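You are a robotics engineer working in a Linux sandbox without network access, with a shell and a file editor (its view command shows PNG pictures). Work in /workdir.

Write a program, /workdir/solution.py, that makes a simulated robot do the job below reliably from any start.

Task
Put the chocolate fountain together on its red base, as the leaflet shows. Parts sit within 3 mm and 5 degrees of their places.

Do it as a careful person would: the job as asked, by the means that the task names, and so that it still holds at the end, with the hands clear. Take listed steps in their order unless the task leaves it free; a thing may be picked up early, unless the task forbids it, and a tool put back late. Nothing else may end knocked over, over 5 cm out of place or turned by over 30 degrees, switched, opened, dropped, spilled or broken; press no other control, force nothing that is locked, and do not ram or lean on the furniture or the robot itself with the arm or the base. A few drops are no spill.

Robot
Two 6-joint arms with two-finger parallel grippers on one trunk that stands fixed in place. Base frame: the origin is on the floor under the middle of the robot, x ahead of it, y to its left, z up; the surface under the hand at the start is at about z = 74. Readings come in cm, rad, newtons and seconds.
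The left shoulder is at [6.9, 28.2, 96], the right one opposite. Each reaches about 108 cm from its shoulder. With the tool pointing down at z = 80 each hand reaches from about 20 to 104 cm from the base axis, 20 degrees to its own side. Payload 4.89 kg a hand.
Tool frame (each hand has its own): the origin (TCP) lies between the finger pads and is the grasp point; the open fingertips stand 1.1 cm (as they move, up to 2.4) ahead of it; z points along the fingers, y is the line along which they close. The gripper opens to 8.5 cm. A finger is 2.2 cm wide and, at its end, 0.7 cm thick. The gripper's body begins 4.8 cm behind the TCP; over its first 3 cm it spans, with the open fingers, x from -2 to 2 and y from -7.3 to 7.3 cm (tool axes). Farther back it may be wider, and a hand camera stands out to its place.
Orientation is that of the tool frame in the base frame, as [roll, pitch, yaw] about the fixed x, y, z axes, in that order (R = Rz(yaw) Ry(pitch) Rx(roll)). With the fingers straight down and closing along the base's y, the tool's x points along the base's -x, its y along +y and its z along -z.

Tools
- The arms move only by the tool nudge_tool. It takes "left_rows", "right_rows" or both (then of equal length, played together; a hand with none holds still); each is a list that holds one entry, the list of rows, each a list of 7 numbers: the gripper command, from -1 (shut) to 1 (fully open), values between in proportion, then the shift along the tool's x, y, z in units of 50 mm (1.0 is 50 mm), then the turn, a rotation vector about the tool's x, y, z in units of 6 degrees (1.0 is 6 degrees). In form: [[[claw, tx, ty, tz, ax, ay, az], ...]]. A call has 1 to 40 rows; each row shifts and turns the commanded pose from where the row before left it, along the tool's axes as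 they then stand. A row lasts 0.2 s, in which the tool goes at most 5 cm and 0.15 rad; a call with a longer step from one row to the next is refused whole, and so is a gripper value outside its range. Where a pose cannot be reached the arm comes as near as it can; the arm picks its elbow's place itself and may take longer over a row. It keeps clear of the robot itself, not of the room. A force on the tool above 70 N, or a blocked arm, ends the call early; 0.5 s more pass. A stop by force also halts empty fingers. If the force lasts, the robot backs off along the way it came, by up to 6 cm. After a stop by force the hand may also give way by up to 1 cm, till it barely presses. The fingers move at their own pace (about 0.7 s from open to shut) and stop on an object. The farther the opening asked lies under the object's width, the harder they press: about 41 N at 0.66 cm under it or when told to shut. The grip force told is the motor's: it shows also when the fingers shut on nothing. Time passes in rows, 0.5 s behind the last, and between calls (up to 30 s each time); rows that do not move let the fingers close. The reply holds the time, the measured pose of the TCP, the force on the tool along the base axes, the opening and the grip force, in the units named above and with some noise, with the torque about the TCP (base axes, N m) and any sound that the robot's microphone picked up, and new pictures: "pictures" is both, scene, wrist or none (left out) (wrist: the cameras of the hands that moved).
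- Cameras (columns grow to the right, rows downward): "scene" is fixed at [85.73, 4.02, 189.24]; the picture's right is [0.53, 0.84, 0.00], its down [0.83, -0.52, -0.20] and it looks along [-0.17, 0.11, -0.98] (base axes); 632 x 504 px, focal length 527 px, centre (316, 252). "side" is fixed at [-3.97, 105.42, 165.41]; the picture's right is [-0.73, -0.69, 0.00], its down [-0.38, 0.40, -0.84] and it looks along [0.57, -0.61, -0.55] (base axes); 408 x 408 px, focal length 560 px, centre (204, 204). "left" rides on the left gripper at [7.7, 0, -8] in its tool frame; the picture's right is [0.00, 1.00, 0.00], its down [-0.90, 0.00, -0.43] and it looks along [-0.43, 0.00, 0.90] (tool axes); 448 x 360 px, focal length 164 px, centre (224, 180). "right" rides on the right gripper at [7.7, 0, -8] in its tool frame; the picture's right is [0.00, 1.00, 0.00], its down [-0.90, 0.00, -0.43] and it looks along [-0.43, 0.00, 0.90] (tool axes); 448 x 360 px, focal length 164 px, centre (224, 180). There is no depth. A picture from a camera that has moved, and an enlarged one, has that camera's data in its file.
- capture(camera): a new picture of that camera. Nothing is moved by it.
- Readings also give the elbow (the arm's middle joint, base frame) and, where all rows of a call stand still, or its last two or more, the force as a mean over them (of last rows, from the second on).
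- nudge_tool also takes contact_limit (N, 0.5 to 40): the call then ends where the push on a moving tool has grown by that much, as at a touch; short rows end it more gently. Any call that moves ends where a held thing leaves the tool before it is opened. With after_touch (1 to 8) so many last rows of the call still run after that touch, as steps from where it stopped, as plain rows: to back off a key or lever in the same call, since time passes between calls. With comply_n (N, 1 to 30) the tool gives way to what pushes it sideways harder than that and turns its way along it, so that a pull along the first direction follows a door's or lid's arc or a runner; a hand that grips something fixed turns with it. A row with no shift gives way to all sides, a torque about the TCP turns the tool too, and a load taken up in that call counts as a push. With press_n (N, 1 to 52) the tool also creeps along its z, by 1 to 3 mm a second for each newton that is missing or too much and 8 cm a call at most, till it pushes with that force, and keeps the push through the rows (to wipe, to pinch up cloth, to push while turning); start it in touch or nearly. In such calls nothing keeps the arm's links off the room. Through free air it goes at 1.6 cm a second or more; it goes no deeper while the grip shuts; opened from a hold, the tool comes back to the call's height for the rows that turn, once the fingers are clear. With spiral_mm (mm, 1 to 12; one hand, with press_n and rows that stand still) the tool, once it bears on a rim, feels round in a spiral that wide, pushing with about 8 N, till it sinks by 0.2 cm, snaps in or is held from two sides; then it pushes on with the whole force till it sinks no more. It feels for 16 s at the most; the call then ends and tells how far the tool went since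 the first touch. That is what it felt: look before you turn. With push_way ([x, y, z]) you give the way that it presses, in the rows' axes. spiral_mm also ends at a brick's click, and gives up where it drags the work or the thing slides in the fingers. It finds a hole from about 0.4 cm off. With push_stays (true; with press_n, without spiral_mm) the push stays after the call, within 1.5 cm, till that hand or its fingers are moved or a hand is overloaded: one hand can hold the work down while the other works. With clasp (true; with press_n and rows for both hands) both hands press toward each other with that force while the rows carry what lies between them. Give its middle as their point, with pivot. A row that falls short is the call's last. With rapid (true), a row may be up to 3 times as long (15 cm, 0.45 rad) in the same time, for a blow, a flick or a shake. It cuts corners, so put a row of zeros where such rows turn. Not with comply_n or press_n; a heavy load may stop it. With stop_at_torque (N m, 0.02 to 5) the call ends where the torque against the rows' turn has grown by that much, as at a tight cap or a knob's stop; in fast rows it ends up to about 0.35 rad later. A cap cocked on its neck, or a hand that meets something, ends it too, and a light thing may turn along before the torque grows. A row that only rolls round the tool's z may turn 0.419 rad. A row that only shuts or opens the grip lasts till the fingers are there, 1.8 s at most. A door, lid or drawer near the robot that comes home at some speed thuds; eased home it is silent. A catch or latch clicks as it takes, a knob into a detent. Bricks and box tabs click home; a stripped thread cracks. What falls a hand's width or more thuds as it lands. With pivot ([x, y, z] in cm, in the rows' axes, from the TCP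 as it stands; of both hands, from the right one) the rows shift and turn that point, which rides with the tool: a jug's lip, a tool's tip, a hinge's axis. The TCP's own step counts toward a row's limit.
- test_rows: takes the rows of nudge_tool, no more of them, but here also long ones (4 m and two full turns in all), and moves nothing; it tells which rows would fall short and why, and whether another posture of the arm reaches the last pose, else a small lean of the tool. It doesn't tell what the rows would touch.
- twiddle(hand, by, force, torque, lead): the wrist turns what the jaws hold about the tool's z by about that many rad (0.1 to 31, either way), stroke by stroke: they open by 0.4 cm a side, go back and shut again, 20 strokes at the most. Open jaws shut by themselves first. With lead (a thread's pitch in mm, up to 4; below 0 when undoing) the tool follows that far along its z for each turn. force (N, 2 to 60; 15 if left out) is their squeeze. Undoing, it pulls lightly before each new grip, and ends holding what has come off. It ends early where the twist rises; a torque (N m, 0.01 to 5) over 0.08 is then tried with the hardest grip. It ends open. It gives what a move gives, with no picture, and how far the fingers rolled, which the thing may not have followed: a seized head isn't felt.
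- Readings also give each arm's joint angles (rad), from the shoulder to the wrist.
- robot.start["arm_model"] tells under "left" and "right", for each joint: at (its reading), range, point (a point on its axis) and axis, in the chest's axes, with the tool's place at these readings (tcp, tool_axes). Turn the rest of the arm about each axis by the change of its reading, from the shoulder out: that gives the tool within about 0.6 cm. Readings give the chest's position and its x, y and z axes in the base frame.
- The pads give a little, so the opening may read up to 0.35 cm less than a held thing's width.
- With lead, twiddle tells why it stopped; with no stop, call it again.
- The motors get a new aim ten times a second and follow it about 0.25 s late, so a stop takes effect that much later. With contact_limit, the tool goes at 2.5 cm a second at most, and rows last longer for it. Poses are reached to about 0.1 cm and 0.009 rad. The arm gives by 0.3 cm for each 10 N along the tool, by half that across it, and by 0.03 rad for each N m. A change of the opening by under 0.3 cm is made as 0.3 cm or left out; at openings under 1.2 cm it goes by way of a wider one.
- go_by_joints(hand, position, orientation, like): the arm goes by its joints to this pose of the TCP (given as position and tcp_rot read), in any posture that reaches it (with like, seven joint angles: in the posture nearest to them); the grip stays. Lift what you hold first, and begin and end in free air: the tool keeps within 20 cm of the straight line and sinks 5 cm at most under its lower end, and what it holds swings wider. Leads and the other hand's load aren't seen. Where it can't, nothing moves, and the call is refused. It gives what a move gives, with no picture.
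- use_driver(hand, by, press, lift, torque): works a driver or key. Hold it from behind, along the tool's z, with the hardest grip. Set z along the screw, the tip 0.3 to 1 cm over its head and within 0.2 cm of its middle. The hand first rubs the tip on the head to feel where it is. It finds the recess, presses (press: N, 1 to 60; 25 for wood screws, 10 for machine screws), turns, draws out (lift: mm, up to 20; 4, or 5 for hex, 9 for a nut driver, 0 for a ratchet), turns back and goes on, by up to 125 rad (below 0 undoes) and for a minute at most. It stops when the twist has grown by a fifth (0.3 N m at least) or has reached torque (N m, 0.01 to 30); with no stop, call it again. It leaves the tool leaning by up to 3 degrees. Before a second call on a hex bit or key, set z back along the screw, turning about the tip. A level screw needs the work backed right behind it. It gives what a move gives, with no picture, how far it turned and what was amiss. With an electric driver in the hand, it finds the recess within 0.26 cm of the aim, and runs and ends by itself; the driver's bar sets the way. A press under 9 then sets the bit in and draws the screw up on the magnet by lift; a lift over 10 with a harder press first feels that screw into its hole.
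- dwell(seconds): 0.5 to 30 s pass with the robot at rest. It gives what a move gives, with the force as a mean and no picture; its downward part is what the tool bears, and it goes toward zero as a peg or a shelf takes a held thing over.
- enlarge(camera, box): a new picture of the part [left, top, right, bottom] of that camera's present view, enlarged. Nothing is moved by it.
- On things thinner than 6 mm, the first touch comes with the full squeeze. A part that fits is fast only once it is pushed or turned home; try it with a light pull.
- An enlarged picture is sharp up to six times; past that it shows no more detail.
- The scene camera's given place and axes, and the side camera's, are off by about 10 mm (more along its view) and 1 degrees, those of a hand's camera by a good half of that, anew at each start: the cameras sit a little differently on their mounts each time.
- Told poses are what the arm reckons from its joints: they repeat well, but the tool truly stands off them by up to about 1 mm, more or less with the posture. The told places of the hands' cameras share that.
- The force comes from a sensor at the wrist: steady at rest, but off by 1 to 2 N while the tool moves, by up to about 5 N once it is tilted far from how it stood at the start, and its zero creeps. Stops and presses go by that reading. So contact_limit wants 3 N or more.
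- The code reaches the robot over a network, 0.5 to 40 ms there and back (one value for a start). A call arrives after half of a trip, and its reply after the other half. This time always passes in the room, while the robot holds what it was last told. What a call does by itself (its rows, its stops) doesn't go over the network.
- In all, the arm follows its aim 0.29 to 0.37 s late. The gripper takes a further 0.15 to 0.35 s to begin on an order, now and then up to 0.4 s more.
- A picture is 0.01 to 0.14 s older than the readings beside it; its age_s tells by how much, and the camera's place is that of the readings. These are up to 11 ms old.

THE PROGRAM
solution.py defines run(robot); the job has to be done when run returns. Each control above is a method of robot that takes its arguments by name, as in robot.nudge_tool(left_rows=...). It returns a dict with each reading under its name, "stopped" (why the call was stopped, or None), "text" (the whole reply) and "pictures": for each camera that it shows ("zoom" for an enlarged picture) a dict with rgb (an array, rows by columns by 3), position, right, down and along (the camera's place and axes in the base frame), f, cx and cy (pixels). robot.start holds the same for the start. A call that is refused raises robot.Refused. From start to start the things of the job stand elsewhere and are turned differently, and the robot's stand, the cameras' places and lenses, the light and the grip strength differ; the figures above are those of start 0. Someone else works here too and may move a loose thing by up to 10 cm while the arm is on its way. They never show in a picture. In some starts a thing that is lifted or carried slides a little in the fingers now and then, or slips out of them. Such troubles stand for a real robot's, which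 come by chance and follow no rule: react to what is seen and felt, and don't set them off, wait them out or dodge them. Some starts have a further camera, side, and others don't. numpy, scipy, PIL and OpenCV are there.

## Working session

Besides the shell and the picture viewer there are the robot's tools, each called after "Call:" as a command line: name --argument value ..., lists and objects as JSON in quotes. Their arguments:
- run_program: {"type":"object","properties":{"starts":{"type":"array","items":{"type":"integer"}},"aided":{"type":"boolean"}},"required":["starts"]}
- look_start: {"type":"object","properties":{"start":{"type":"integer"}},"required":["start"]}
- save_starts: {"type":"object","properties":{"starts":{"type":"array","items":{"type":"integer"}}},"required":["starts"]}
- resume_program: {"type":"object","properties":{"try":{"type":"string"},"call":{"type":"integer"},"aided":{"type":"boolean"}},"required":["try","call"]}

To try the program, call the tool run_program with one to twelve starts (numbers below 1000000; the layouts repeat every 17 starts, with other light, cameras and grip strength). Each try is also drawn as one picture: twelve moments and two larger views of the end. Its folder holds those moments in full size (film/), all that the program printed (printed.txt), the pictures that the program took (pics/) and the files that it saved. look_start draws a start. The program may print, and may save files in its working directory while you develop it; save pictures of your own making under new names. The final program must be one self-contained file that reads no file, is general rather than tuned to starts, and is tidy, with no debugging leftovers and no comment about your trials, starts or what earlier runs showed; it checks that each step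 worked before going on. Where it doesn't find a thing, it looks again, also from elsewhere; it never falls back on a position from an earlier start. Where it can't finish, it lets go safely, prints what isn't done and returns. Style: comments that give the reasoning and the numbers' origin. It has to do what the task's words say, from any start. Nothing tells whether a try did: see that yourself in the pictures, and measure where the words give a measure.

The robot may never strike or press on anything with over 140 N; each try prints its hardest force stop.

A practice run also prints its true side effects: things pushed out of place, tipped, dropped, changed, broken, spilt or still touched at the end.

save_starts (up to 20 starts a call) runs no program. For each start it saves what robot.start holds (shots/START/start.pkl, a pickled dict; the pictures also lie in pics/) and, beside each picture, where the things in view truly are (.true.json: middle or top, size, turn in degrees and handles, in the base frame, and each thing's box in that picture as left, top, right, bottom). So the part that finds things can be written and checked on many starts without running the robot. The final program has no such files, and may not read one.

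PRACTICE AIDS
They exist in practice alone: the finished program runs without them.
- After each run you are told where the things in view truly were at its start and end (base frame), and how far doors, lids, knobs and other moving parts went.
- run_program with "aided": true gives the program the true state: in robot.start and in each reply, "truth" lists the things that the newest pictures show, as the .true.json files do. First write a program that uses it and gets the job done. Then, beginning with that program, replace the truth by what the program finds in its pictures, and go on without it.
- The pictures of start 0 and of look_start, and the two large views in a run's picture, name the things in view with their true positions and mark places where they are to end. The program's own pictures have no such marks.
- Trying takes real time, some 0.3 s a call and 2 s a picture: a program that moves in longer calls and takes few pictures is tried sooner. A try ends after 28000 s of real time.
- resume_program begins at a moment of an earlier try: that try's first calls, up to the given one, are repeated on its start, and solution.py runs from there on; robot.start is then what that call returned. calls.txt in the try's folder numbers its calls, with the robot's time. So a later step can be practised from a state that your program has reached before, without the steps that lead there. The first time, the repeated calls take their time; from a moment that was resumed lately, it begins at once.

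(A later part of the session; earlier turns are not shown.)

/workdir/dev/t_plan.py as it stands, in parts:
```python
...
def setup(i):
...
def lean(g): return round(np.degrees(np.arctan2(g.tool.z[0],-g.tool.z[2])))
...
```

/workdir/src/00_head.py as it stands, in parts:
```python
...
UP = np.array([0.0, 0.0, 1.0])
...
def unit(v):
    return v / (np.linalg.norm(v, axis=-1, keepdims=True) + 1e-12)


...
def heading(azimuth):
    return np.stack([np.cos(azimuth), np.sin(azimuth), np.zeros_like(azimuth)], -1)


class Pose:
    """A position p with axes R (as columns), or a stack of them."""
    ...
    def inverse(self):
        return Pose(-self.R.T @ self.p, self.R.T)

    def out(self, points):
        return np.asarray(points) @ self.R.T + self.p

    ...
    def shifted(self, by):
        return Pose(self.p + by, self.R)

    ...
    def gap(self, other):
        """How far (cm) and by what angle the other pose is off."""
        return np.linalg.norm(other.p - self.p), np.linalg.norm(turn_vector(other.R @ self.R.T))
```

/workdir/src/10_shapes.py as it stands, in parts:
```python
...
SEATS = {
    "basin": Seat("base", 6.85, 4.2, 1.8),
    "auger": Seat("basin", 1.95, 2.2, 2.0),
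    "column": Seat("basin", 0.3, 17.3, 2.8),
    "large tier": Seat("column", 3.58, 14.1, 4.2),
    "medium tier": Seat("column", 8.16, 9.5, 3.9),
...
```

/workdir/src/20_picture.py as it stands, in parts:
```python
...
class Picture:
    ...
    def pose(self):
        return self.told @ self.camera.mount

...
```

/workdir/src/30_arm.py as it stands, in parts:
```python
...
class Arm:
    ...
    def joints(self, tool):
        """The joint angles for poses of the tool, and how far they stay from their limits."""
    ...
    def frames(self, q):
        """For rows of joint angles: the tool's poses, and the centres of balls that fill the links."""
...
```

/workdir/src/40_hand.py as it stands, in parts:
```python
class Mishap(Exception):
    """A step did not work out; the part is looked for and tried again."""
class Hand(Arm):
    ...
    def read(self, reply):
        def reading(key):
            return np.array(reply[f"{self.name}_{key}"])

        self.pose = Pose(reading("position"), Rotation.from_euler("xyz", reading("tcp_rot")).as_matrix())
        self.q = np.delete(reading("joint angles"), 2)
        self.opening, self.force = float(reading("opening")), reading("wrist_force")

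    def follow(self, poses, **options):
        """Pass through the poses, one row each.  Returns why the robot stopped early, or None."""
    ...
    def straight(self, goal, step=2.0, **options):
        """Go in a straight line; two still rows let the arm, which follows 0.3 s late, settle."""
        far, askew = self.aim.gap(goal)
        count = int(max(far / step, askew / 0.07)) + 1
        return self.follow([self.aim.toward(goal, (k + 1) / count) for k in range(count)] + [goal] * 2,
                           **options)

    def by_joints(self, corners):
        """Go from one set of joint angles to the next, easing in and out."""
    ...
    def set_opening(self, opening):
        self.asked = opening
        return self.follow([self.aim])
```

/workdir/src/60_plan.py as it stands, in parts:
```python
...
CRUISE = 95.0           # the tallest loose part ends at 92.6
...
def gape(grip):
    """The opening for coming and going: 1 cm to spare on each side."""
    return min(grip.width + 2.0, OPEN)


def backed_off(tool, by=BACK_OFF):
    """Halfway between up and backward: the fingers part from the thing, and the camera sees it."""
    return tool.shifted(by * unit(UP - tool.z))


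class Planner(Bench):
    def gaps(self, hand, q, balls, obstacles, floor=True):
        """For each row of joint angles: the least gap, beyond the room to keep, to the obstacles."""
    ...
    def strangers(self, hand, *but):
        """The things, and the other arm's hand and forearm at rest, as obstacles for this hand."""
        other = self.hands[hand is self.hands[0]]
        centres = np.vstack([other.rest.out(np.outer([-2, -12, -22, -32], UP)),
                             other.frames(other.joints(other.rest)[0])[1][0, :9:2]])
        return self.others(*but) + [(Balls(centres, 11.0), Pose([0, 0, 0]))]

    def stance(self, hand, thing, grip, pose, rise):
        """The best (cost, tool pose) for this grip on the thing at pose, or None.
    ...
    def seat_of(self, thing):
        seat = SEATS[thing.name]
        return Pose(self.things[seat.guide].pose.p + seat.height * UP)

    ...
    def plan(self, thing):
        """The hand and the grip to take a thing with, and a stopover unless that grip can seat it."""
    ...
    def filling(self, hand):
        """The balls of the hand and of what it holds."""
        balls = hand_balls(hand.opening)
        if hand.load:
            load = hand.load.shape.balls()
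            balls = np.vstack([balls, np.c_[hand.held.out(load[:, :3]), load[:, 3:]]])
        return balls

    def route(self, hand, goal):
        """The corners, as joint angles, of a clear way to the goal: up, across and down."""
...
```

```bash
cd /workdir && cat src/30_arm.py src/40_hand.py src/50_bench.py
```

```text
# ---------------------------------------------------------------------------------------------
# The arms' geometry
# ---------------------------------------------------------------------------------------------

OPEN = 8.5
# Link lengths, read off robot.start["arm_model"].
UPPER_ARM, FOREARM, SIDESTEP, WRIST, HAND = 42.5, 39.2, 13.4, 10.0, 24.2
CAMERA_AT = np.array([7.7, 0.0, -8.0])


def fingertip(opening):
    """How far the tips stand ahead of the TCP: 1.1 open, 2.4 shut, on a 5.7 cm link's arc."""
    return np.sqrt(5.715 ** 2 - (opening / 2 - 0.59) ** 2) - 3.29


def hand_balls(opening):
    """Balls that fill the gripper and its camera: (x, y, z, radius, room to keep), tool frame."""
    tip, half = fingertip(opening), opening / 2
    balls = []
    for side in (-1, 1):
        for x in (-0.75, 0.0, 0.75):        # pads: 2.2 wide, 0.7 thick
            balls += [(x, side * (half + 0.35), tip - back, 0.38, 0.05)
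                      for back in (0.35, 1.0, 1.7, 2.4, 3.1)]
        for x in (-0.5, 0.5):               # the fingers' backs and their links to the body
            balls += [(x, side * (half + 0.8), tip - 1.9, 0.6, 0.1),
                      (x, side * (half + 1.0), tip - 3.1, 0.7, 0.1)]
        for x in (-0.9, 0.9):
            for share in (0.0, 0.33, 0.67, 1.0):
                z = (1 - share) * (tip - 4.6) - share * 7.6
                balls += [(x, side * ((1 - share) * (half + 0.8) + share * 1.6), z, 1.0, 0.3),
                          (x, side * ((1 - share) * (half + 2.1) + share * (half / 2 + 3.9)),
                           z - 0.9 * share, 1.0, 0.3)]
    balls += [(x, y, -5.9, 1.1, 0.3) for x in (-1.0, 1.0) for y in (-1.4, 0.0, 1.4)]    # palm
    balls += [(0, 0, -8.2, 3.0, 0.5), (0, 0, -10.6, 3.9, 0.5), (0, 0, -13.2, 3.9, 0.6),
              (0, 0, -16.5, 4.0, 0.8), (0, 0, -20.0, 4.1, 1.0)]
    balls += [(-4.2, y, z, 1.6, 0.4) for y in (-1.0, 1.0) for z in (-8.2, -10.4)]   # box at its back
    balls += [(4.7, 0, -11.0, 1.1, 0.4), (6.2, 0, -10.3, 1.1, 0.4), (8.3, 0, -9.1, 2.1, 0.4)]  # camera
    return np.array(balls)


class Balls:
    """Part of the robot, as something that hides things or is in the way."""

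    def __init__(self, centres, radii):
        self.centres, self.radii = centres, radii

    def distance(self, points):
        return (np.linalg.norm(points[..., None, :] - self.centres, axis=-1) - self.radii).min(-1)

    def hides(self, points, eye):
        to_ball = self.centres - eye
        far = np.linalg.norm(to_ball, axis=1)
        along = unit(points - eye) @ to_ball.T
        # A little more than their size closes the gaps between the balls.
        hit = (far ** 2 - along ** 2 < (self.radii + 0.15) ** 2) & (far > self.radii + 2.0)
        return (hit & (along > 0) & (along < np.linalg.norm(points - eye, axis=1)[:, None])).any(1)


class Arm:
    """Kinematics in the posture that the arms start in: elbow up, wrist not flipped.

    Joints: turn, shoulder, elbow, and the wrist's pitch, side swing and roll.
    """

    def __init__(self, name, start):
        model = start["arm_model"][name]
        self.name, self.side = name, 1 if name == "left" else -1
        self.shoulder = np.array(start["chest position"]) + model["point"][0]
        self.limits = np.delete(model["range"], 2, 0) + [0.12, -0.12]
        self.limits[2, 0] = 0.3                     # not stretched out straight
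        self.limits[4] = 0.33, np.pi - 0.33         # nor near the wrist's singular places

    def joints(self, tool):
        """The joint angles for poses of the tool, and how far they stay from their limits."""
        reach = tool.p - HAND * tool.z - self.shoulder
        far = np.maximum(np.hypot(reach[..., 0], reach[..., 1]), SIDESTEP)
        azimuth = np.arctan2(reach[..., 1], reach[..., 0]) + self.side * np.arcsin(SIDESTEP / far)
        ahead, left = heading(azimuth), heading(azimuth + np.pi / 2)
        pitch = np.arctan2(-dot(tool.z, ahead), -tool.z[..., 2])
        link = ahead * np.cos(pitch)[..., None] - UP * np.sin(pitch)[..., None]
        out, up = dot(reach - WRIST * link, ahead), (reach - WRIST * link)[..., 2]
        elbow = np.arccos(np.clip((out ** 2 + up ** 2 - UPPER_ARM ** 2 - FOREARM ** 2)
                                  / (2 * UPPER_ARM * FOREARM), -1, 1))
        lift = np.arctan2(out, up) - np.arctan2(FOREARM * np.sin(elbow),
                                                UPPER_ARM + FOREARM * np.cos(elbow))
        x = tool.R[..., 0]
        q = np.stack([-self.side * azimuth, lift, elbow, lift + elbow - pitch,
                      np.arccos(np.clip(-self.side * dot(tool.z, left), -1, 1)),
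                      np.arctan2(self.side * dot(x, np.cross(tool.z, link)), -dot(x, link))], -1)
        slack = np.minimum(q - self.limits[:, 0], self.limits[:, 1] - q).min(-1)
        return q, np.where(far > SIDESTEP + 10, slack, -1.0)

    def frames(self, q):
        """For rows of joint angles: the tool's poses, and the centres of balls that fill the links."""
        q = np.atleast_2d(q).T[..., None]
        ahead, left = heading(-self.side * q[0, :, 0]), heading(np.pi / 2 - self.side * q[0, :, 0])
        inward = -self.side * left

        def lean(by):
            return ahead * np.sin(by) + UP * np.cos(by)

        elbow = self.shoulder + UPPER_ARM * lean(q[1])
        forearm_end = elbow + FOREARM * lean(q[1] + q[2])
        link = lean(q[1] + q[2] - q[3] + np.pi / 2)
        wrist = forearm_end + SIDESTEP * inward
        centre = wrist + WRIST * link
        z = lean(q[1] + q[2] - q[3] + np.pi) * np.sin(q[4]) + inward * np.cos(q[4])
        x = self.side * np.cross(z, link) * np.sin(q[5]) - link * np.cos(q[5])
        balls = [elbow + share * (forearm_end - elbow) for share in np.arange(0, 1.01, 0.125)]
        balls += [forearm_end + by * inward for by in (-2.0, 4.5, 9.0, SIDESTEP)]
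        balls += [wrist - 2 * link, wrist + 5 * link, centre, centre - 2 * z]
        return Pose(centre + HAND * z, np.stack([x, np.cross(z, x), z], -1)), np.stack(balls, 1)

    def balls(self, q, hand):
        """Centres (for each row of q), radii and room to keep, of the links and the hand's balls."""
        tool, links = self.frames(q)
        centres = np.concatenate([tool.p[:, None] + hand[:, :3] @ tool.R.transpose(0, 2, 1), links], 1)
        count = links.shape[1]
        return centres, np.r_[hand[:, 3], [4.6] * count], np.r_[hand[:, 4], [1.2] * count]


class Mishap(Exception):
    """A step did not work out; the part is looked for and tried again."""


class Hand(Arm):
    """One arm of the robot.  pose: where the tool is.  aim: where it was last told to be."""

    def __init__(self, robot, name):
        super().__init__(name, robot.start)
        self.robot = robot
        self.read(robot.start)
        self.aim, self.asked = self.pose, OPEN
        self.camera = Camera(robot, name, self)
        self.load, self.held = None, None       # the thing in the fingers, and its pose in the tool
        # Beside the table's front corner the arm hides nothing from the fixed camera.
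        self.rest = Pose([30, 62 * self.side, 112], turn(0.7 * self.side * UP) @ np.diag([-1, 1, -1]))

    def read(self, reply):
        def reading(key):
            return np.array(reply[f"{self.name}_{key}"])

        self.pose = Pose(reading("position"), Rotation.from_euler("xyz", reading("tcp_rot")).as_matrix())
        self.q = np.delete(reading("joint angles"), 2)
        self.opening, self.force = float(reading("opening")), reading("wrist_force")

    def follow(self, poses, **options):
        """Pass through the poses, one row each.  Returns why the robot stopped early, or None."""
        for first in range(0, len(poses), 40):
            rows = []
            for pose in poses[first:first + 40]:
                step, self.aim = self.aim.inverse() @ pose, pose
                rows.append([2 * self.asked / OPEN - 1, *(step.p / 5).tolist(),
                             *(turn_vector(step.R) / np.radians(6)).tolist()])
            reply = self.robot.nudge_tool(**{f"{self.name}_rows": [rows]}, pictures="none", **options)
            self.read(reply)
            if self.load:
                self.load.pose = self.pose @ self.held
            far, askew = self.pose.gap(self.aim)
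            if reply["stopped"] or far > 1.5 or askew > 0.1:
                self.aim = self.pose
                return reply["stopped"] or "it fell short"
        return None

    def straight(self, goal, step=2.0, **options):
        """Go in a straight line; two still rows let the arm, which follows 0.3 s late, settle."""
        far, askew = self.aim.gap(goal)
        count = int(max(far / step, askew / 0.07)) + 1
        return self.follow([self.aim.toward(goal, (k + 1) / count) for k in range(count)] + [goal] * 2,
                           **options)

    def by_joints(self, corners):
        """Go from one set of joint angles to the next, easing in and out."""
        q = np.vstack([np.linspace(a, b, 60) for a, b in zip(corners, corners[1:])])
        tools = self.frames(q)[0]
        shifts = np.linalg.norm(np.diff(tools.p, axis=0), axis=1)
        turns = np.linalg.norm(turn_vector(tools.R[1:] @ tools.R[:-1].transpose(0, 2, 1)), axis=1)
        pace = 0.75 if self.load else 0.9       # of the 5 cm and 0.15 rad that a row may take
        rows = np.r_[0, np.cumsum(np.maximum(shifts / 5, turns / 0.15) / pace + 1e-9)]
        count = int(rows[-1]) + 3
        speeds = np.minimum(np.minimum(np.arange(count) + 1, count - np.arange(count)), 3)
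        marks = rows[-1] * np.cumsum(speeds) / speeds.sum()
        tools = self.frames(np.transpose([np.interp(marks, rows, joint) for joint in q.T]))[0]
        # The model and the readings differ by a hair; the first row takes that up.
        return self.follow([tools[k] for k in range(count)] + [tools[-1]] * 2)

    def set_opening(self, opening):
        self.asked = opening
        return self.follow([self.aim])
# ---------------------------------------------------------------------------------------------
# Keeping track of the things
# ---------------------------------------------------------------------------------------------

SURE = 0.55     # the least support of a thing that counts as seen
BY_SIZE = ("basin", "base", "large tier", "medium tier", "small tier", "column", "crown", "auger")


class Bench:
    """The table with its things, and the looking that keeps their poses true."""

    def __init__(self, robot):
        self.things = make_things()
        self.hands = [Hand(robot, "left"), Hand(robot, "right")]
        self.scene = Camera(robot, "scene")
        self.board = None

    def floor(self, points, rim=0.0):
        """Height of the board or table under points; rim widens the board."""
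        on_board = (np.abs(self.board.into(points)[..., :2]) < BOARD_HALF + rim).all(-1)
        return np.where(on_board, BOARD, TABLE)

    def table(self, step, rim=0.0):
        """A grid of points on the table and board, this far from the table's edge."""
        x, y = (np.arange(low + rim, high - rim, step) for low, high in zip(TABLE_FROM, TABLE_TO))
        points = self.board.out(np.stack(np.meshgrid(x, y, 0.0), -1)[:, :, 0])
        return np.dstack([points[..., :2], self.floor(points)])

    def others(self, *but):
        return [(thing.shape, thing.pose) for thing in self.things.values()
                if thing.pose and thing not in but]

    def covers(self):
        """The arms, as things that hide."""
        balls = [hand.balls(hand.q, hand_balls(hand.opening)) for hand in self.hands]
        return [(Balls(centres[0], radii), Pose([0, 0, 0])) for centres, radii, _ in balls]

    def measure(self, camera, thing, expected, spread):
        """Enlarge the place where a thing is expected.  Returns its pose and the support of that."""
        covers, others = self.covers(), self.others(thing)
        shown = camera.view(covers=covers).edges(thing.shape, expected, others, 1.5)[0]
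        picture = camera.picture(covers, shown, 0.5 + 2 * spread[0]) if len(shown) > 10 else None
        if picture is None:
            return expected, 0.0
        return pin_down(picture, thing.shape, expected, spread, others)

    def grounded(self, thing, pose, eye):
        """From afar the size tells little of the depth: slide along the sight to the resting height."""
        _, height = min(thing.rests, key=lambda rest: abs(rest[0] - angle(pose.z, UP)))
        middle = pose.out(thing.shape.middle)
        sight = (middle - eye) / (middle - eye)[2]
        floor = self.floor(middle + (BOARD + height - middle[2]) * sight)
        return pose.shifted((floor + height - middle[2]) * sight)

    def colours(self, picture):
        """Masks of what is neither wood nor board, and of pale paper, by the colours in this light."""
        warm, red = warmth(picture)
        points = self.table(2.0, 3.0)
        points = points[picture.shows(picture.project(points))]
        board, wood = points[points[:, 2] == BOARD], points[points[:, 2] == TABLE]
        blue = np.percentile(picture.sample(warm, board), 30) if len(board) > 30 else -0.45
        brown, bright = (np.median(picture.sample(image, wood)) if len(wood) > 30 else usual
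                         for image, usual in ((warm, 0.55), (red, 220)))
        share = (warm - blue) / (brown - blue)
        foreign = (share > 0.25) & ((share < 0.75) | (red < 0.65 * bright))
        return foreign, (share > 0.3) & (share < 0.85) & (red > 0.55 * bright)

    def search(self, picture, things):
        """Look for these things, the largest first, at every foreign patch in a wide picture."""
        def account_for(shape, pose):
            outline = cv2.convexHull(np.int32(picture.project(pose.out(shape.hull())) + 0.5))
            cv2.fillConvexPoly(free, outline, 0)
            cv2.polylines(free, [outline], True, 0, 3)

        foreign = self.colours(picture)[0]
        free = np.ones(foreign.shape, np.uint8)
        for other in self.others():
            account_for(*other)
        # Thin lines of mixed colour, as along the board's edge, are no things.
        foreign = cv2.morphologyEx(foreign * free, cv2.MORPH_OPEN, np.ones((3, 3), np.uint8))
        grid = self.table(0.5, 2.0)
        marked = picture.shows(picture.project(grid)) & (picture.sample(foreign, grid) > 0)
        for arm, _ in picture.covers:
            marked[marked] = ~arm.hides(grid[marked], picture.pose.p)
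        marked = cv2.morphologyEx(np.uint8(marked), cv2.MORPH_OPEN, np.ones((2, 2), np.uint8))
        # Fill in the bores, and the sides that mirror the wood.
        marked = cv2.dilate(marked, np.ones((3, 3), np.uint8))
        marked = cv2.morphologyEx(marked, cv2.MORPH_CLOSE, cv2.getStructuringElement(2, (7, 7)))
        count, labels = cv2.connectedComponents(marked)
        patches = [grid[labels == label] for label in range(1, count)]
        patches = sorted((spots for spots in patches if len(spots) > 30), key=len)[-14:]
        patches = [(picture.camera.picture(picture.covers, spots, 5.0), spots) for spots in patches]
        auger, stand = self.things["auger"], self.things["stand"]
        for thing in things:
            if thing is auger:
                # The thin auger is told best by the white disc that it stands on.
                both = self.identify(patches, Thing("auger on its stand", Auger(on_stand=True)))
                if both:
                    stand.pose, auger.pose = both, both.shifted(0.6 * UP)
            thing.pose = thing.pose or self.identify(patches, thing)
            if thing.pose:
                account_for(thing.shape, thing.pose)
                patches = [(view, spots[picture.sample(free, spots) > 0]) for view, spots in patches]

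    def identify(self, patches, thing):
        """The pose of the thing in one of these (close-up, spots), checked in a picture of its own."""
        guesses = [(score, guess, close_up) for close_up, spots in patches if close_up and len(spots) > 15
                   for score, guess in sweep(close_up, thing, spots)]
        best, most = None, SURE
        for _, guess, close_up in sorted(guesses, key=lambda guess: -guess[0])[:6]:
            pose, support = self.measure(close_up.camera, thing, guess, (0.5, 1.2, 0.1))
            if support > most:
                best, most = self.grounded(thing, pose, close_up.pose.p), support
            if support > SURE + 0.07:
                break
        return best
```

```bash
cd /workdir && cat src/60_plan.py dev/t_plan.py dev/t_survey.py dev/fake.py dev/lib.py dev/collect.py dev/sheet.py
```

```text
# ---------------------------------------------------------------------------------------------
# Planning grips and ways
# ---------------------------------------------------------------------------------------------

DOWN = np.diag([1.0, -1.0, -1.0])       # a tool pointing down, its camera toward x
SPINS = Pose(np.zeros((24, 3)), turn(np.radians(np.arange(0, 360, 15))[:, None] * UP))
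BACK_OFF = 9.0          # a grip is looked at from this far
LIFT = 5.0              # straight up after a grip: the auger's peg is 2 cm long
CRUISE = 95.0           # the tallest loose part ends at 92.6

# tool: the tool's pose in the thing's frame.  width: of the wall that it holds.
Grip = namedtuple("Grip", "tool width cost")


def grips(thing):
    """Ways to hold a thing by its walls, from along its axis to across it."""
    # A long part is best seen, and hangs best, in line with the tool.  For a ring a lean of
    # 45 degrees puts the camera on its axis, to look through it at what it goes on.
    best = 0.0 if thing.shape.height > 8 else np.radians(45)
    for rank, (radius, low, high) in enumerate(thing.walls):
        for lean in np.radians(np.arange(-110, 111, 10)):       # above zero the camera is on top
            axes = turn([0, -lean, 0]) @ DOWN
            # The tips reach past the axis, by less on a wall so thin that they would meet the table.
            past = min(1.1, 0.55 * radius) if abs(lean) > 0.5 else 1.1
            # The pad's lowest corner (it is 2.2 wide) stays 0.25 above the wall's foot.
            height = max((low + high) / 2, low + 0.25 + past * abs(np.cos(lean)) + 1.1 * abs(np.sin(lean)))
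            place = height * UP - (fingertip(2 * radius) - past) * axes[:, 2]
            yield Grip(Pose(place, axes), 2 * radius, 0.3 * rank + 0.8 * abs(lean - best))


def gape(grip):
    """The opening for coming and going: 1 cm to spare on each side."""
    return min(grip.width + 2.0, OPEN)


def backed_off(tool, by=BACK_OFF):
    """Halfway between up and backward: the fingers part from the thing, and the camera sees it."""
    return tool.shifted(by * unit(UP - tool.z))


class Planner(Bench):
    def gaps(self, hand, q, balls, obstacles, floor=True):
        """For each row of joint angles: the least gap, beyond the room to keep, to the obstacles."""
        centres, radii, keep = hand.balls(q, balls)
        gaps = np.full(centres.shape[:2], 50.0)
        if floor:
            beside = (np.abs(self.board.into(centres)[..., :2]) - BOARD_HALF - 0.5).max(-1)
            gaps = np.minimum(centres[..., 2] - TABLE, np.maximum(centres[..., 2] - BOARD, beside))
        for shape, pose in obstacles:
            gaps = np.minimum(gaps, shape.distance(pose.into(centres)))
        return (gaps - radii - keep).min(1)

    def strangers(self, hand, *but):
        """The things, and the other arm's hand and forearm at rest, as obstacles for this hand."""
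        other = self.hands[hand is self.hands[0]]
        centres = np.vstack([other.rest.out(np.outer([-2, -12, -22, -32], UP)),
                             other.frames(other.joints(other.rest)[0])[1][0, :9:2]])
        return self.others(*but) + [(Balls(centres, 11.0), Pose([0, 0, 0]))]

    def stance(self, hand, thing, grip, pose, rise):
        """The best (cost, tool pose) for this grip on the thing at pose, or None.

        The open hand has to come and go, and the shut one to go straight up by rise.
        """
        across = unit(np.cross(pose.z, UP + [1e-3, 0, 0]))      # so that one spin closes level
        tools = Pose(pose.p, np.c_[np.cross(across, pose.z), across, pose.z]) @ SPINS @ grip.tool
        ways = ([backed_off(tools, by) for by in (0, 1.5, 4, BACK_OFF)]
                + [tools.shifted(by * UP) for by in np.linspace(0, rise, 4)])
        q, slack = map(np.array, zip(*map(hand.joints, ways)))
        slack, tilt = slack.min(0), np.abs(tools.R[:, 2, 1])
        fit_for = np.flatnonzero((slack > 0) & (tilt < 0.45))
        # The part and the stack that it goes on are measured closely; the rest less so.
        near = [thing] + [other for other in self.things.values() if other.seated and other.pose
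                          and np.linalg.norm((other.pose.p - pose.p)[:2]) < 2]
        stack, itself = [(other.shape, other.pose) for other in near[1:]], [(thing.shape, pose)]
        wide, shut = hand_balls(gape(grip)), hand_balls(grip.width + 0.3)
        checks = [(0, shut, stack + itself), (0, wide, stack + itself), (1, wide, stack + itself),
                  (2, wide, stack + itself), (5, shut, stack), (6, shut, stack), (7, shut, stack)]
        for way, balls, obstacles in checks:
            if len(fit_for):
                fit_for = fit_for[self.gaps(hand, q[way, fit_for], balls, obstacles) > 0]
        if not len(fit_for):
            return None
        gaps = self.gaps(hand, q[[0, 2, 3, 5, 7]][:, fit_for].reshape(-1, 6), wide,
                         self.strangers(hand, *near), False).reshape(5, -1).min(0)
        behind_pads = self.gaps(hand, q[0, fit_for], wide[wide[:, 4] > 0.2], stack + itself)
        costs = (2.0 * np.exp(-gaps / 0.8) + np.exp(-behind_pads / 0.4)
                 + 0.6 * np.exp(-slack[fit_for] / 0.15) + tilt[fit_for]
                 + 0.08 * np.abs(q[0, fit_for] - hand.q)[:, 3:].sum(1)
                 + 0.02 * np.maximum(-hand.side * pose.p[1], 0) + 99 * (gaps < 0.1))
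        return (costs.min(), tools[fit_for[costs.argmin()]]) if costs.min() < 99 else None

    def holds(self, thing, pose, rise, choices):
        """The cost of each of the choices (hand, grip) that can hold the thing at pose."""
        stances = {(hand, grip): self.stance(hand, thing, grip, pose, rise) for hand, grip in choices}
        return {choice: stance[0] for choice, stance in stances.items() if stance}

    def seat_of(self, thing):
        seat = SEATS[thing.name]
        return Pose(self.things[seat.guide].pose.p + seat.height * UP)

    def resting_places(self, thing):
        """Poses in which the thing could be put down, at a few open spots within easy reach."""
        spots = self.table(3.0, 12.0).reshape(-1, 3)
        spots = spots[(self.floor(spots, 10.0) == self.floor(spots, -10.0)) & (spots[:, 0] > 42)]
        room = np.min([shape.distance(pose.into(spots + 2 * UP)) for shape, pose in self.others(thing)], 0)
        merit = np.minimum(room, 16) - 0.1 * np.hypot(spots[:, 0] - 60, spots[:, 1] - 0.5 * thing.middle[1])
        for index in best_apart(spots[room > 5], merit[room > 5], 3, 15.0):
            for lean, height in thing.rests:
                for way in np.radians(np.arange(0, 360, 30 if 0.1 < lean < 3.0 else 360)):
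                    yield posed(thing.shape, spots[room > 5][index] + height * UP,
                                np.sin(lean) * heading(way) + np.cos(lean) * UP)

    def plan(self, thing):
        """The hand and the grip to take a thing with, and a stopover unless that grip can seat it."""
        def cheapest(first, second):
            return min(((first[choice] + second[choice] + choice[1].cost, choice)
                        for choice in first if choice in second), key=lambda item: item[0],
                       default=(np.inf, None))

        choices = [(hand, grip) for grip in grips(thing) for hand in self.hands]
        start = self.holds(thing, thing.pose, LIFT, choices)
        goal = self.holds(thing, self.seat_of(thing), SEATS[thing.name].free + 2.0, choices)
        best = (*cheapest(start, goal), None)
        if best[1] is None:
            for pose in self.resting_places(thing):
                there = self.holds(thing, pose, LIFT, {**start, **goal})
                (cost, choice), (onward, _) = cheapest(start, there), cheapest(there, goal)
                if angle(pose.z, UP) < angle(thing.pose.z, UP) - 1.0:
                    onward = min(onward, 20.0)      # an overturned part is righted in two goes
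                if cost + onward < best[0]:
                    best = cost + onward, choice, pose
        if best[1] is None:
            raise Mishap(f"no hand can take the {thing.name} to its seat")
        return (*best[1], best[2])

    def filling(self, hand):
        """The balls of the hand and of what it holds."""
        balls = hand_balls(hand.opening)
        if hand.load:
            load = hand.load.shape.balls()
            balls = np.vstack([balls, np.c_[hand.held.out(load[:, :3]), load[:, 3:]]])
        return balls

    def route(self, hand, goal):
        """The corners, as joint angles, of a clear way to the goal: up, across and down."""
        balls, obstacles = self.filling(hand), self.strangers(hand, hand.load)

        def raised(pose, height):
            """So that all of the hand is above height; nearer to the shoulder if reach demands it."""
            rise = max(height - (pose.out(balls[:, :3])[:, 2] - balls[:, 3]).min(), 0)
            for back in (0, 4, 8, 14, 20):
                q, slack = hand.joints(pose.shifted(rise * UP + back * unit(hand.shoulder - pose.p)))
                if slack > -0.05:
                    return q
            return hand.joints(pose)[0]

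        first, last = hand.joints(hand.aim)[0], hand.joints(goal)[0]
        heights = CRUISE + np.array([0, 8, 16, 26])
        ways = [[first, raised(hand.aim, a), raised(goal, b), last] for a in heights for b in heights]
        ways += [[*way[:2], (way[1] + way[2]) / 2 - [0, 0.3, 0, 0, 0, 0], *way[2:]] for way in ways[::5]]
        if np.linalg.norm((goal.p - hand.aim.p)[:2]) < 16:
            ways.append([first, last])
        # Near its ends a way may be as narrow as it is there.
        ends = self.gaps(hand, np.array([first, last]), balls, obstacles)
        best, least = None, np.inf
        for way in ways:
            q = np.vstack([np.linspace(a, b, 16) for a, b in zip(way, way[1:])])
            places, gaps = hand.frames(q)[0].p, self.gaps(hand, q, balls, obstacles)
            needed = np.minimum.reduce([np.full(len(q), 1.5)] + [
                end - 0.3 + 0.1 * np.linalg.norm(places - place, axis=1)
                for end, place in zip(ends, places[[0, -1]])])
            steps = np.linalg.norm(np.diff(places, axis=0), axis=1)
            cost = steps @ (1 + 20 * np.exp(-np.maximum(gaps[1:], 0) / 1.5))
            if (gaps > needed).all() and cost < least:
                best, least = way, cost
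        if best is None:
            raise Mishap(f"the {hand.name} arm has no clear way")
        return best

    def go(self, hand, goal):
        """Move a hand through free air, the other one being out of the way."""
        for other in self.hands:
            if other is not hand and goal is not hand.rest:
                self.go(other, other.rest)
        if hand.pose.gap(goal)[0] > 0.3 or hand.pose.gap(goal)[1] > 0.02:
            stopped = hand.by_joints(self.route(hand, goal))
            if stopped:
                raise Mishap(f"the {hand.name} arm stopped on its way: {stopped}")
from fake import *
def setup(i):
    f=Fake(i);b=Planner(f);tr=truth(i)
    for h in b.hands: h.pose=h.aim=f.tool[h.name]=h.rest;h.q=h.joints(h.rest)[0]
    p=b.scene.picture(b.covers());b.board=find_board(p);L=b.things['leaflet']
    L.pose=find_leaflet(p,L.shape,b.colours(p)[1],b.board)
    fn=f'survey{i}.pkl'
    if not os.path.exists(fn):
        b.search(p,[b.things[n] for n in BY_SIZE]);pickle.dump({n:b.things[n].pose.z for n in BY_SIZE},open(fn,'wb'))
    ax=pickle.load(open(fn,'rb'))
    for n in BY_SIZE: b.things[n].pose=posed(b.things[n].shape,np.array(tr[n]['centre']),ax[n] if tr[n]['tilt']>3 else UP)
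    b.things['stand'].pose=b.things['auger'].pose.shifted(-.6*UP);b.things['base'].seated=True
    return f,b
def lean(g): return round(np.degrees(np.arctan2(g.tool.z[0],-g.tool.z[2])))
if __name__=='__main__':
  for i in map(int,sys.argv[1:] or range(17)):
    f,b=setup(i);out=f'{i}';t=time.time()
    for n in SEATS:
        T=b.things[n]
        try:
            while not T.seated:
                h,g,stop=b.plan(T)
                c,tool=b.stance(h,T,g,T.pose,LIFT);b.go(h,backed_off(tool));h.set_opening(gape(g));h.straight(tool)
                h.load,h.held=T,h.pose.inverse()@T.pose;h.set_opening(g.width);h.straight(tool.shifted(LIFT*UP))
                goal,rise=(stop,LIFT) if stop else (b.seat_of(T),SEATS[n].free+2)
                c2,tool=b.stance(h,T,g,goal,rise);b.go(h,tool.shifted(rise*UP));h.straight(tool)
                h.load=None;h.set_opening(gape(g));h.straight(backed_off(tool));T.seated=not stop
                out+=f" |{n[:3]} {h.name[0]}{lean(g)}/{g.width/2:.1f} {c:.1f} {c2:.1f}"+(f" via {T.middle.round(0)}{T.pose.z.round(1)}" if stop else '')
        except Mishap as e:
            out+=f' |{n} FAIL {e}';h.load=None;T.pose=b.seat_of(T);T.seated=True
    print(out,f'{f.rows*.2:.0f}s cpu {time.time()-t:.0f}',flush=True)
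from fake import *
ims=[];log=[]
_m=Bench.measure
def m(self,cam,thing,exp,spread):
    r=_m(self,cam,thing,exp,spread);log.append((thing.name,r[0].out(thing.shape.middle),angle(r[0].z,UP),r[1]));return r
Bench.measure=m
for i in map(int,sys.argv[1:] or range(17)):
    f=Fake(i);b=Bench(f);tr=truth(i);tr['stand']={'centre':np.array(tr['auger']['centre'])-[0,0,7.1],'tilt':0}
    for h in b.hands: h.q=h.joints(h.rest)[0]
    p=b.scene.picture(b.covers());b.board=find_board(p);L=b.things['leaflet'];t=time.time()
    L.pose=find_leaflet(p,L.shape,b.colours(p)[1],b.board)
    out=f"{i} leaf {(L.pose.p-tr['leaflet']['centre'])[:2].round(0) if 'leaflet' in tr else b.board.into(L.pose.p)[:2].round(0)} {turn_vector(L.pose.R)[2]:.2f}"
    log.clear();b.search(p,[b.things[n] for n in BY_SIZE])
    for n in BY_SIZE:
        T=b.things[n]
        out+=f" |{n[:3]}"
        for _,mid,a,s in [l for l in log if l[0][:len(n)]==n]:
            ok=np.linalg.norm((mid-tr[n]['centre'])[:2])<4.5 and abs(np.degrees(a)-tr[n]['tilt'])<15
            out+=f" {'' if ok else 'x'}{s*100:.0f}"
        if T.pose is None or np.linalg.norm(T.middle-tr[n]['centre'])>4.5: out+=' MISS'
    print(out,round(time.time()-t),f.n,flush=True)
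    im=draw(p,b.others(L),spacing=4)
    cv2.polylines(im,[p.project(L.pose.out(L.shape.face(np.array([-1,1,1,-1]),np.array([0,0,1,1])))).astype(np.int32)],True,(255,0,0));ims.append(im)
sheet(ims,'../pics/a.png',5,(400,320),sys.argv[1:] or list(range(17)))
from lib import *
def load_pic(f):
    d=json.load(open(f));d={k:(np.array(v) if isinstance(v,list) else v) for k,v in d.items()}
    d['rgb']=cv2.imread(f[:-5]+'.png')[...,::-1].copy();return d
class Fake:
    """parked-arm scene camera of layout i; arms jump to where they are told"""
    class Refused(Exception): pass
    def __init__(s,i,parked=True):
        s.start=pickle.load(open(f'{here}/../shots/{i}/start.pkl','rb'));s.n=0
        d=glob.glob(f'{here}/../runs/00[56]_start{i}/pics')[0]
        s.full=load_pic(sorted(glob.glob(d+'/*_scene.json'))[-1])
        H,W=s.full['rgb'].shape[:2]
        s.big=cv2.resize(s.full['rgb'],(4*W,4*H),interpolation=cv2.INTER_CUBIC)
        for f in glob.glob(d+'/*_zoom.json'):
            z=load_pic(f);x=int(round(4*s.full['cx']-z['cx']));y=int(round(4*s.full['cy']-z['cy']))
            s.big[y:y+H,x:x+W]=z['rgb']
        s.tool={}
        for h in('left','right'):
            s.tool[h]=Pose(s.start[h+'_position'],Rotation.from_euler('xyz',s.start[h+'_tcp_rot']).as_matrix())
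        s.rows=0
    def capture(s,camera): s.n+=1;return {'pictures':{camera:s.full}}
    def enlarge(s,camera,box):
        s.n+=1;H,W=s.full['rgb'].shape[:2];l,t,r,b=box;k=min(W/(r-l),H/(b-t))
        src=s.big if k>=3.5 else cv2.GaussianBlur(s.big,(0,0),1.2/k)
        M=np.array([[k/4,0,-k*l+k/8-.5],[0,k/4,-k*t+k/8-.5]])
        z=dict(s.full);z['rgb']=cv2.warpAffine(src,M,(W,H),flags=cv2.INTER_LINEAR,borderMode=cv2.BORDER_REPLICATE)
        z['f']=z['f']*k;z['cx']=(z['cx']-l)*k;z['cy']=(z['cy']-t)*k
        return {'pictures':{'zoom':z}}
    def nudge_tool(s,left_rows=None,right_rows=None,**kw):
        h='left' if left_rows else 'right';rows=(left_rows or right_rows)[0];s.rows+=len(rows)+4
        for r in rows:
            r=np.array(r);assert np.linalg.norm(r[1:4])<=1 and np.linalg.norm(r[4:])*np.radians(6)<=.15,r
            s.tool[h]=s.tool[h]@Pose(r[1:4]*5,turn(r[4:]*np.radians(6)))
        q,_=Arm(h,s.start).joints(s.tool[h])
        return {'stopped':None,h+'_position':s.tool[h].p,h+'_tcp_rot':Rotation.from_matrix(s.tool[h].R).as_euler('xyz'),h+'_joint angles':np.insert(q,2,0),h+'_opening':(r[0]+1)/2*8.5,h+'_wrist_force':[0,0,0]}
import glob,os,sys
here=_here=os.path.dirname(os.path.abspath(__file__))
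for _f in sorted(glob.glob(_here+'/../src/[0-9]*.py')): exec(compile(open(_f).read(),_f,'exec'))
import pickle,time,json
from sheet import sheet
def draw(pic,items,im=None,spacing=5.,k=1):
    im=pic.rgb.copy() if im is None else im
    if k!=1 and im.shape[0]==pic.rgb.shape[0]: im=cv2.resize(im,None,fx=k,fy=k,interpolation=cv2.INTER_CUBIC)
    for sh,po in items:
        _,u,n=pic.edges(sh,po,items,spacing)
        if not len(u): continue
        w,wo=pic.nearest_edges(u,n,2)
        for p,ok in zip(u,(wo>.3)&(np.abs(w)<1.25)): cv2.circle(im,tuple((((p+.5)*k-.5)*16).astype(int)),14,(0,255,0) if ok else (255,0,255),-1,cv2.LINE_AA,4)
    return im
NAMES={'fountain base':'base','fountain basin':'basin','spiral auger':'auger','fountain column':'column','large fountain tier':'large tier','medium fountain tier':'medium tier','small fountain tier':'small tier','fountain crown':'crown','fountain leaflet':'leaflet','blue fountain board':'board'}
def truth(i):
    th={}
    for f in glob.glob(f'{_here}/../shots/{i}/pics/*.true.json'):
        for t in json.load(open(f))['things']: th[NAMES[t['name']]]=t
    return th
def run(robot):
    import time
    hands=[Hand(robot,'left'),Hand(robot,'right')]
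    scene=Camera(robot,'scene')
    for h in hands:
        q,s=h.joints(h.rest);q0,_=h.joints(h.aim)
        h.by_joints([q0,q])
    p=scene.picture([])
    W,H=p.size
    b,_=find_board(p)
    for i in range(4):
        for j in range(4):
            box=[i*W//4,j*H//4,(i+1)*W//4,(j+1)*H//4]
            g=np.stack(np.meshgrid(np.linspace(box[0],box[2],8),np.linspace(box[1],box[3],8)),-1).reshape(-1,2)
            r=p.ray(g);X=p.pose.p+r*(78-p.pose.p[2])/r[:,2:]
            if ((X[:,0]>b.p[0]-35)&(X[:,0]<b.p[0]+40)&(np.abs(X[:,1]-b.p[1])<66)).any():
                robot.enlarge(camera='scene',box=[int(x) for x in box])
import cv2,numpy as np
def sheet(ims,fn,cols=4,size=(448,360),labels=None):
    rows=(len(ims)+cols-1)//cols
    W=np.zeros((rows*size[1],cols*size[0],3),np.uint8)
    for j,im in enumerate(ims):
        s=min(size[0]/im.shape[1],size[1]/im.shape[0])
        if s!=1: im=cv2.resize(im,None,fx=s,fy=s,interpolation=cv2.INTER_AREA if s<1 else cv2.INTER_CUBIC)
        im=np.ascontiguousarray(im[:size[1],:size[0]])
        if labels: cv2.putText(im,str(labels[j]),(3,14),0,.5,(255,0,255),1,cv2.LINE_AA)
        y,x=size[1]*(j//cols),size[0]*(j%cols)
        W[y:y+im.shape[0],x:x+im.shape[1]]=im
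    cv2.imwrite(fn,W[...,::-1])
```

View /workdir/start0/pics/000_scene.png

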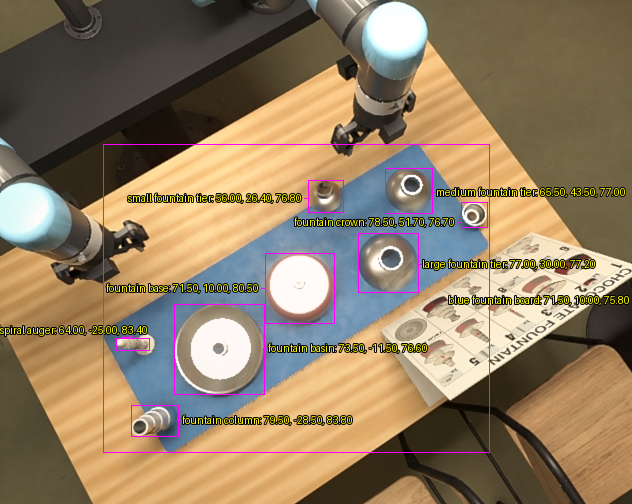

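```bash
cd /workdir/dev && cat > t16.py <<'E'
from t_plan import *
f,b=setup(16)
print({n:t.pose.p.round(0).tolist() for n,t in b.things.items()})
for n in ['basin','auger','column']:
    T=b.things[n];T.pose=b.seat_of(T);T.seated=True
T=b.things['large tier']
h,g,stop=b.plan(T);print(h.name,lean(g),stop)
c,tool=b.stance(h,T,g,T.pose,LIFT);print(c,tool.p,tool.z,h.joints(backed_off(tool)))
try:
    b.go(h,backed_off(tool));print('there')
    h.set_opening(gape(g));h.straight(tool)
    h.load,h.held=T,h.pose.inverse()@T.pose;h.set_opening(g.width);h.straight(tool.shifted(LIFT*UP))
    goal,rise=b.seat_of(T),SEATS[T.name].free+2
    c2,tool=b.stance(h,T,g,goal,rise);print(c2,tool.p,tool.z,h.joints(tool.shifted(rise*UP)),h.q)
    b.go(h,tool.shifted(rise*UP))
except Mishap as e:
    print(e)
    goal=tool.shifted(rise*UP) if h.load else backed_off(tool)
    balls=b.filling(h)
    for nm,ob in [(n,(t.shape,t.pose)) for n,t in b.things.items() if t is not h.load]+[('arm',b.strangers(h)[-1])]:
        print(nm,b.gaps(h,np.linspace(h.joints(h.aim)[0],h.joints(goal)[0],10),balls,[ob],False).round(1))
E
python3 t16.py
```

```text
{'base': [76.0, 10.0, 75.0], 'stand': [69.0, -25.0, 75.0], 'leaflet': [105.0, 36.0, 74.0], 'basin': [78.0, -12.0, 75.0], 'auger': [69.0, -25.0, 76.0], 'column': [86.0, -26.0, 75.0], 'large tier': [82.0, 26.0, 75.0], 'medium tier': [70.0, 44.0, 75.0], 'small tier': [58.0, 25.0, 75.0], 'crown': [81.0, 48.0, 75.0]}
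left 50 None
0.20034316452907125 [82.59031074 26.61024934 80.26670876] [-0.19826689 -0.73994211 -0.64278761] (array([-0.23771406,  0.97483494,  0.87797344,  1.3340999 ,  0.83328792,
        0.86693353]), array(0.50328792))
there
0.13910131441401385 [76.69031074 10.71024934 91.04670876] [-0.19826689 -0.73994211 -0.64278761] (array([4.17489992e-05, 6.84422654e-01, 9.69866548e-01, 1.35514349e+00,
       7.37799727e-01, 1.17590410e+00]), array(0.40779973)) [-0.19598583  0.97012055  0.9803614   1.4656951   0.81321325  0.91682187]
the left arm has no clear way
base [ 2.6  2.2  2.8  4.4  4.7  5.9  8.  10.2 11.9 11.8]
stand [13.1 14.2 15.7 16.5 16.5 16.5 16.5 16.5 16.5 16.5]
leaflet [ 8.4  9.8 11.3 12.9 14.7 16.5 18.4 20.4 22.6 24.8]
basin [ 0.5 -1.8 -0.6  1.9  4.3  6.7  8.8 11.2 11.3 10.9]
auger [ 8.7  6.7  4.8  2.9  1.2 -0.7 -2.5 -2.8 -0.8  1.6]
column [ 6.8  5.1  3.4  1.8  0.1 -1.4 -2.9 -3.4 -1.2  1.3]
medium tier [10.  10.  10.  10.   9.8  9.5  9.3  9.1  9.1  9.1]
small tier [12.5 13.  13.7 15.2 16.4 16.8 16.8 16.  15.3 14.6]
crown [ 9.3  9.4  9.5  9.6  9.8  9.8 10.  10.1 10.3 10.6]
arm [44.2 44.2 44.2 44.2 44.2 44.2 44.2 44.2 44.2 44.2]
```

```bash
cd /workdir && python3 - <<'E'
import re
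s=open('src/60_plan.py').read()
a=s.index('    def route(self, hand, goal):')
s=s[:a]+'''    def route(self, hand, goal):
        """The corners, as joint angles, of a clear way to the goal: up, across and down."""
        balls, obstacles = self.filling(hand), self.strangers(hand, hand.load)
        first, last = hand.joints(hand.aim)[0], hand.joints(goal)[0]
        ends = self.gaps(hand, np.array([first, last]), balls, obstacles)

        def cost(way):
            """Its length, with narrow places counted many times over."""
            q = np.vstack([np.linspace(a, b, 16) for a, b in zip(way, way[1:])])
            places, gaps = hand.frames(q)[0].p, self.gaps(hand, q, balls, obstacles)
            # Near its ends a way may be as narrow as it is there.
            needed = np.minimum.reduce([np.full(len(q), 1.5)] + [
                end - 0.3 + 0.1 * np.linalg.norm(places - pose.p, axis=1)
                for end, pose in zip(ends, (hand.aim, goal))])
            steps = np.linalg.norm(np.diff(places, axis=0), axis=1)
            return steps @ (1 + 20 * np.exp(-np.maximum(gaps[1:], 0) / 1.5)) + 1e6 * (gaps < needed).any()

        def raised(pose, height):
            """With all of the hand above height: straight up, or aside if room or reach demand it."""
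            rise = max(height - (pose.out(balls[:, :3])[:, 2] - balls[:, 3]).min(), 0)
            asides = np.vstack([np.outer([0, 4, 8, 14, 20], unit(hand.shoulder - pose.p)),
                                5 * heading(np.arange(6) * np.pi / 3)])
            q, slack = hand.joints(Pose(pose.p + rise * UP + asides, np.tile(pose.R, (len(asides), 1, 1))))
            start = hand.joints(pose)[0]
            return min(q[slack > -0.05], key=lambda top: cost([start, top]), default=start)

        heights = CRUISE + np.array([0, 8, 16, 26])
        ups, downs = ([raised(pose, height) for height in heights] for pose in (hand.aim, goal))
        ways = [[first, up, down, last] for up in ups for down in downs]
        ways += [[*way[:2], (way[1] + way[2]) / 2 - [0, 0.3, 0, 0, 0, 0], *way[2:]] for way in ways[::5]]
        if np.linalg.norm((goal.p - hand.aim.p)[:2]) < 16:
            ways.append([first, last])
        best = min(ways, key=cost)
        if cost(best) > 1e6:
            raise Mishap(f"the {hand.name} arm has no clear way")
        return best

    def go(self, hand, goal, before_descent=None):
        """Move a hand through free air, the other one being out of the way."""
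        for other in self.hands:
            if other is not hand and goal is not hand.rest:
                self.go(other, other.rest)
        far, askew = hand.aim.gap(goal)
        if far > 0.3 or askew > 0.02:
            way = self.route(hand, goal)
            if before_descent and len(way) > 2:
                hand.by_joints(way[:-1])
                before_descent()
                way = way[-2:]
            hand.by_joints(way)
'''
open('src/60_plan.py','w').write(s)
s=open('src/40_hand.py').read()
s=s.replace('''        return self.follow([tools[k] for k in range(count)] + [tools[-1]] * 2)
''','''        stopped = self.follow([tools[k] for k in range(count)] + [tools[-1]] * 2)
        if stopped:
            raise Mishap(f"the {self.name} arm stopped on its way: {stopped}")
''')
open('src/40_hand.py','w').write(s)
E
cd dev && python3 t_plan.py 16 3 11; grep -n "stopped\|Stopped" -r ../runs/00[234]*/printed.txt | head; ls ../runs; cat ../shots/0/pics/000_scene.true.json | head -c 1500
```

```text
16 |bas r40/1.6 0.2 0.3 |aug r20/0.7 0.1 0.4 |col r30/1.5 0.1 0.3 |lar l50/2.6 0.2 0.1 |med l50/2.3 0.1 0.1 |sma l50/2.0 0.2 0.2 |cro l50/2.7 0.1 0.1 153s cpu 15
3 |bas l40/1.6 0.3 0.0 |aug l0/0.7 0.5 0.0 |col r-60/1.5 0.5 0.6 |lar l50/2.6 0.1 0.1 |med l50/2.3 0.1 0.1 |sma l50/2.0 0.1 0.1 |cro l50/2.7 0.1 0.0 158s cpu 19
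11 |bas l40/1.6 0.3 0.0 |aug r-10/0.7 0.1 0.4 |col r-110/2.1 0.4 0.4 via [70. -9. 77.][ 0.5 -0.9 -0.1] |col r-40/1.5 0.2 0.5 |lar l50/2.6 0.1 0.1 |med l50/2.3 0.1 0.1 |sma l50/2.0 0.1 0.1 |cro l50/2.7 0.1 0.1 177s cpu 38
002_start11
003_start0
004_start0
005_start0
005_start1
005_start2
005_start3
005_start4
005_start5
005_start6
005_start7
005_start8
006_start10
006_start11
006_start12
006_start13
006_start14
006_start15
006_start16
006_start9
{"time_s": 0.0, "things": [{"name": "fountain base", "centre": [71.5, 10.0, 80.5], "size": [15.2, 15.2, 11.0], "yaw": -90.0, "tilt": 0, "foot_top_z": [75.0, 86.0], "box": [265, 253, 334, 323]}, {"name": "fountain basin", "centre": [73.5, -11.5, 76.6], "size": [18.4, 18.4, 3.2], "yaw": -90.0, "tilt": 0, "foot_top_z": [75.0, 78.2], "box": [174, 304, 264, 394]}, {"name": "spiral auger", "centre": [64.0, -25.0, 83.4], "size": [2.1, 2.1, 15.6], "yaw": -90.0, "tilt": 0, "foot_top_z": [75.6, 91.2], "box": [116, 338, 149, 350]}, {"name": "fountain column", "centre": [79.5, -28.5, 83.8], "size": [4.9, 4.9, 17.6], "yaw": 165.0, "tilt": 0, "foot_top_z": [75.0, 92.6], "box": [131, 405, 178, 436]}, {"name": "large fountain tier", "centre": [77.0, 30.0, 77.2], "size": [13.6, 13.6, 4.5], "yaw": -90.0, "tilt": 0, "foot_top_z": [75.0, 79.5], "box": [358, 233, 418, 292]}, {"name": "medium fountain tier", "centre": [65.5, 43.5, 77.0], "size": [10.8, 10.8, 4.1], "yaw": -90.0, "tilt": 0, "foot_top_z": [75.0, 79.1], "box": [385, 168, 432, 213]}, {"name": "small fountain tier", "centre": [56.0, 26.4, 76.8], "size": [8.2, 8.2, 3.7], "yaw": -171.0, "tilt": 14, "foot_top_z": [73.8, 79.7], "box": [308, 180, 343, 212]}, {"name": "fountain crown", "centre": [78.5, 51.7, 76.7], "size": [5.4, 5.4, 3.5], "yaw": -131.0, "tilt": 0, "foot_top_z": [75.0, 78.5], "box":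 [461, 202, 487, 227]}, {"name": "blue fountain board", "centre": [71.5, 10.0, 75.8], "size": [84.0, 30.0, 3.6], "yaw": -90.0, "tilt": 0, "foot_to
```

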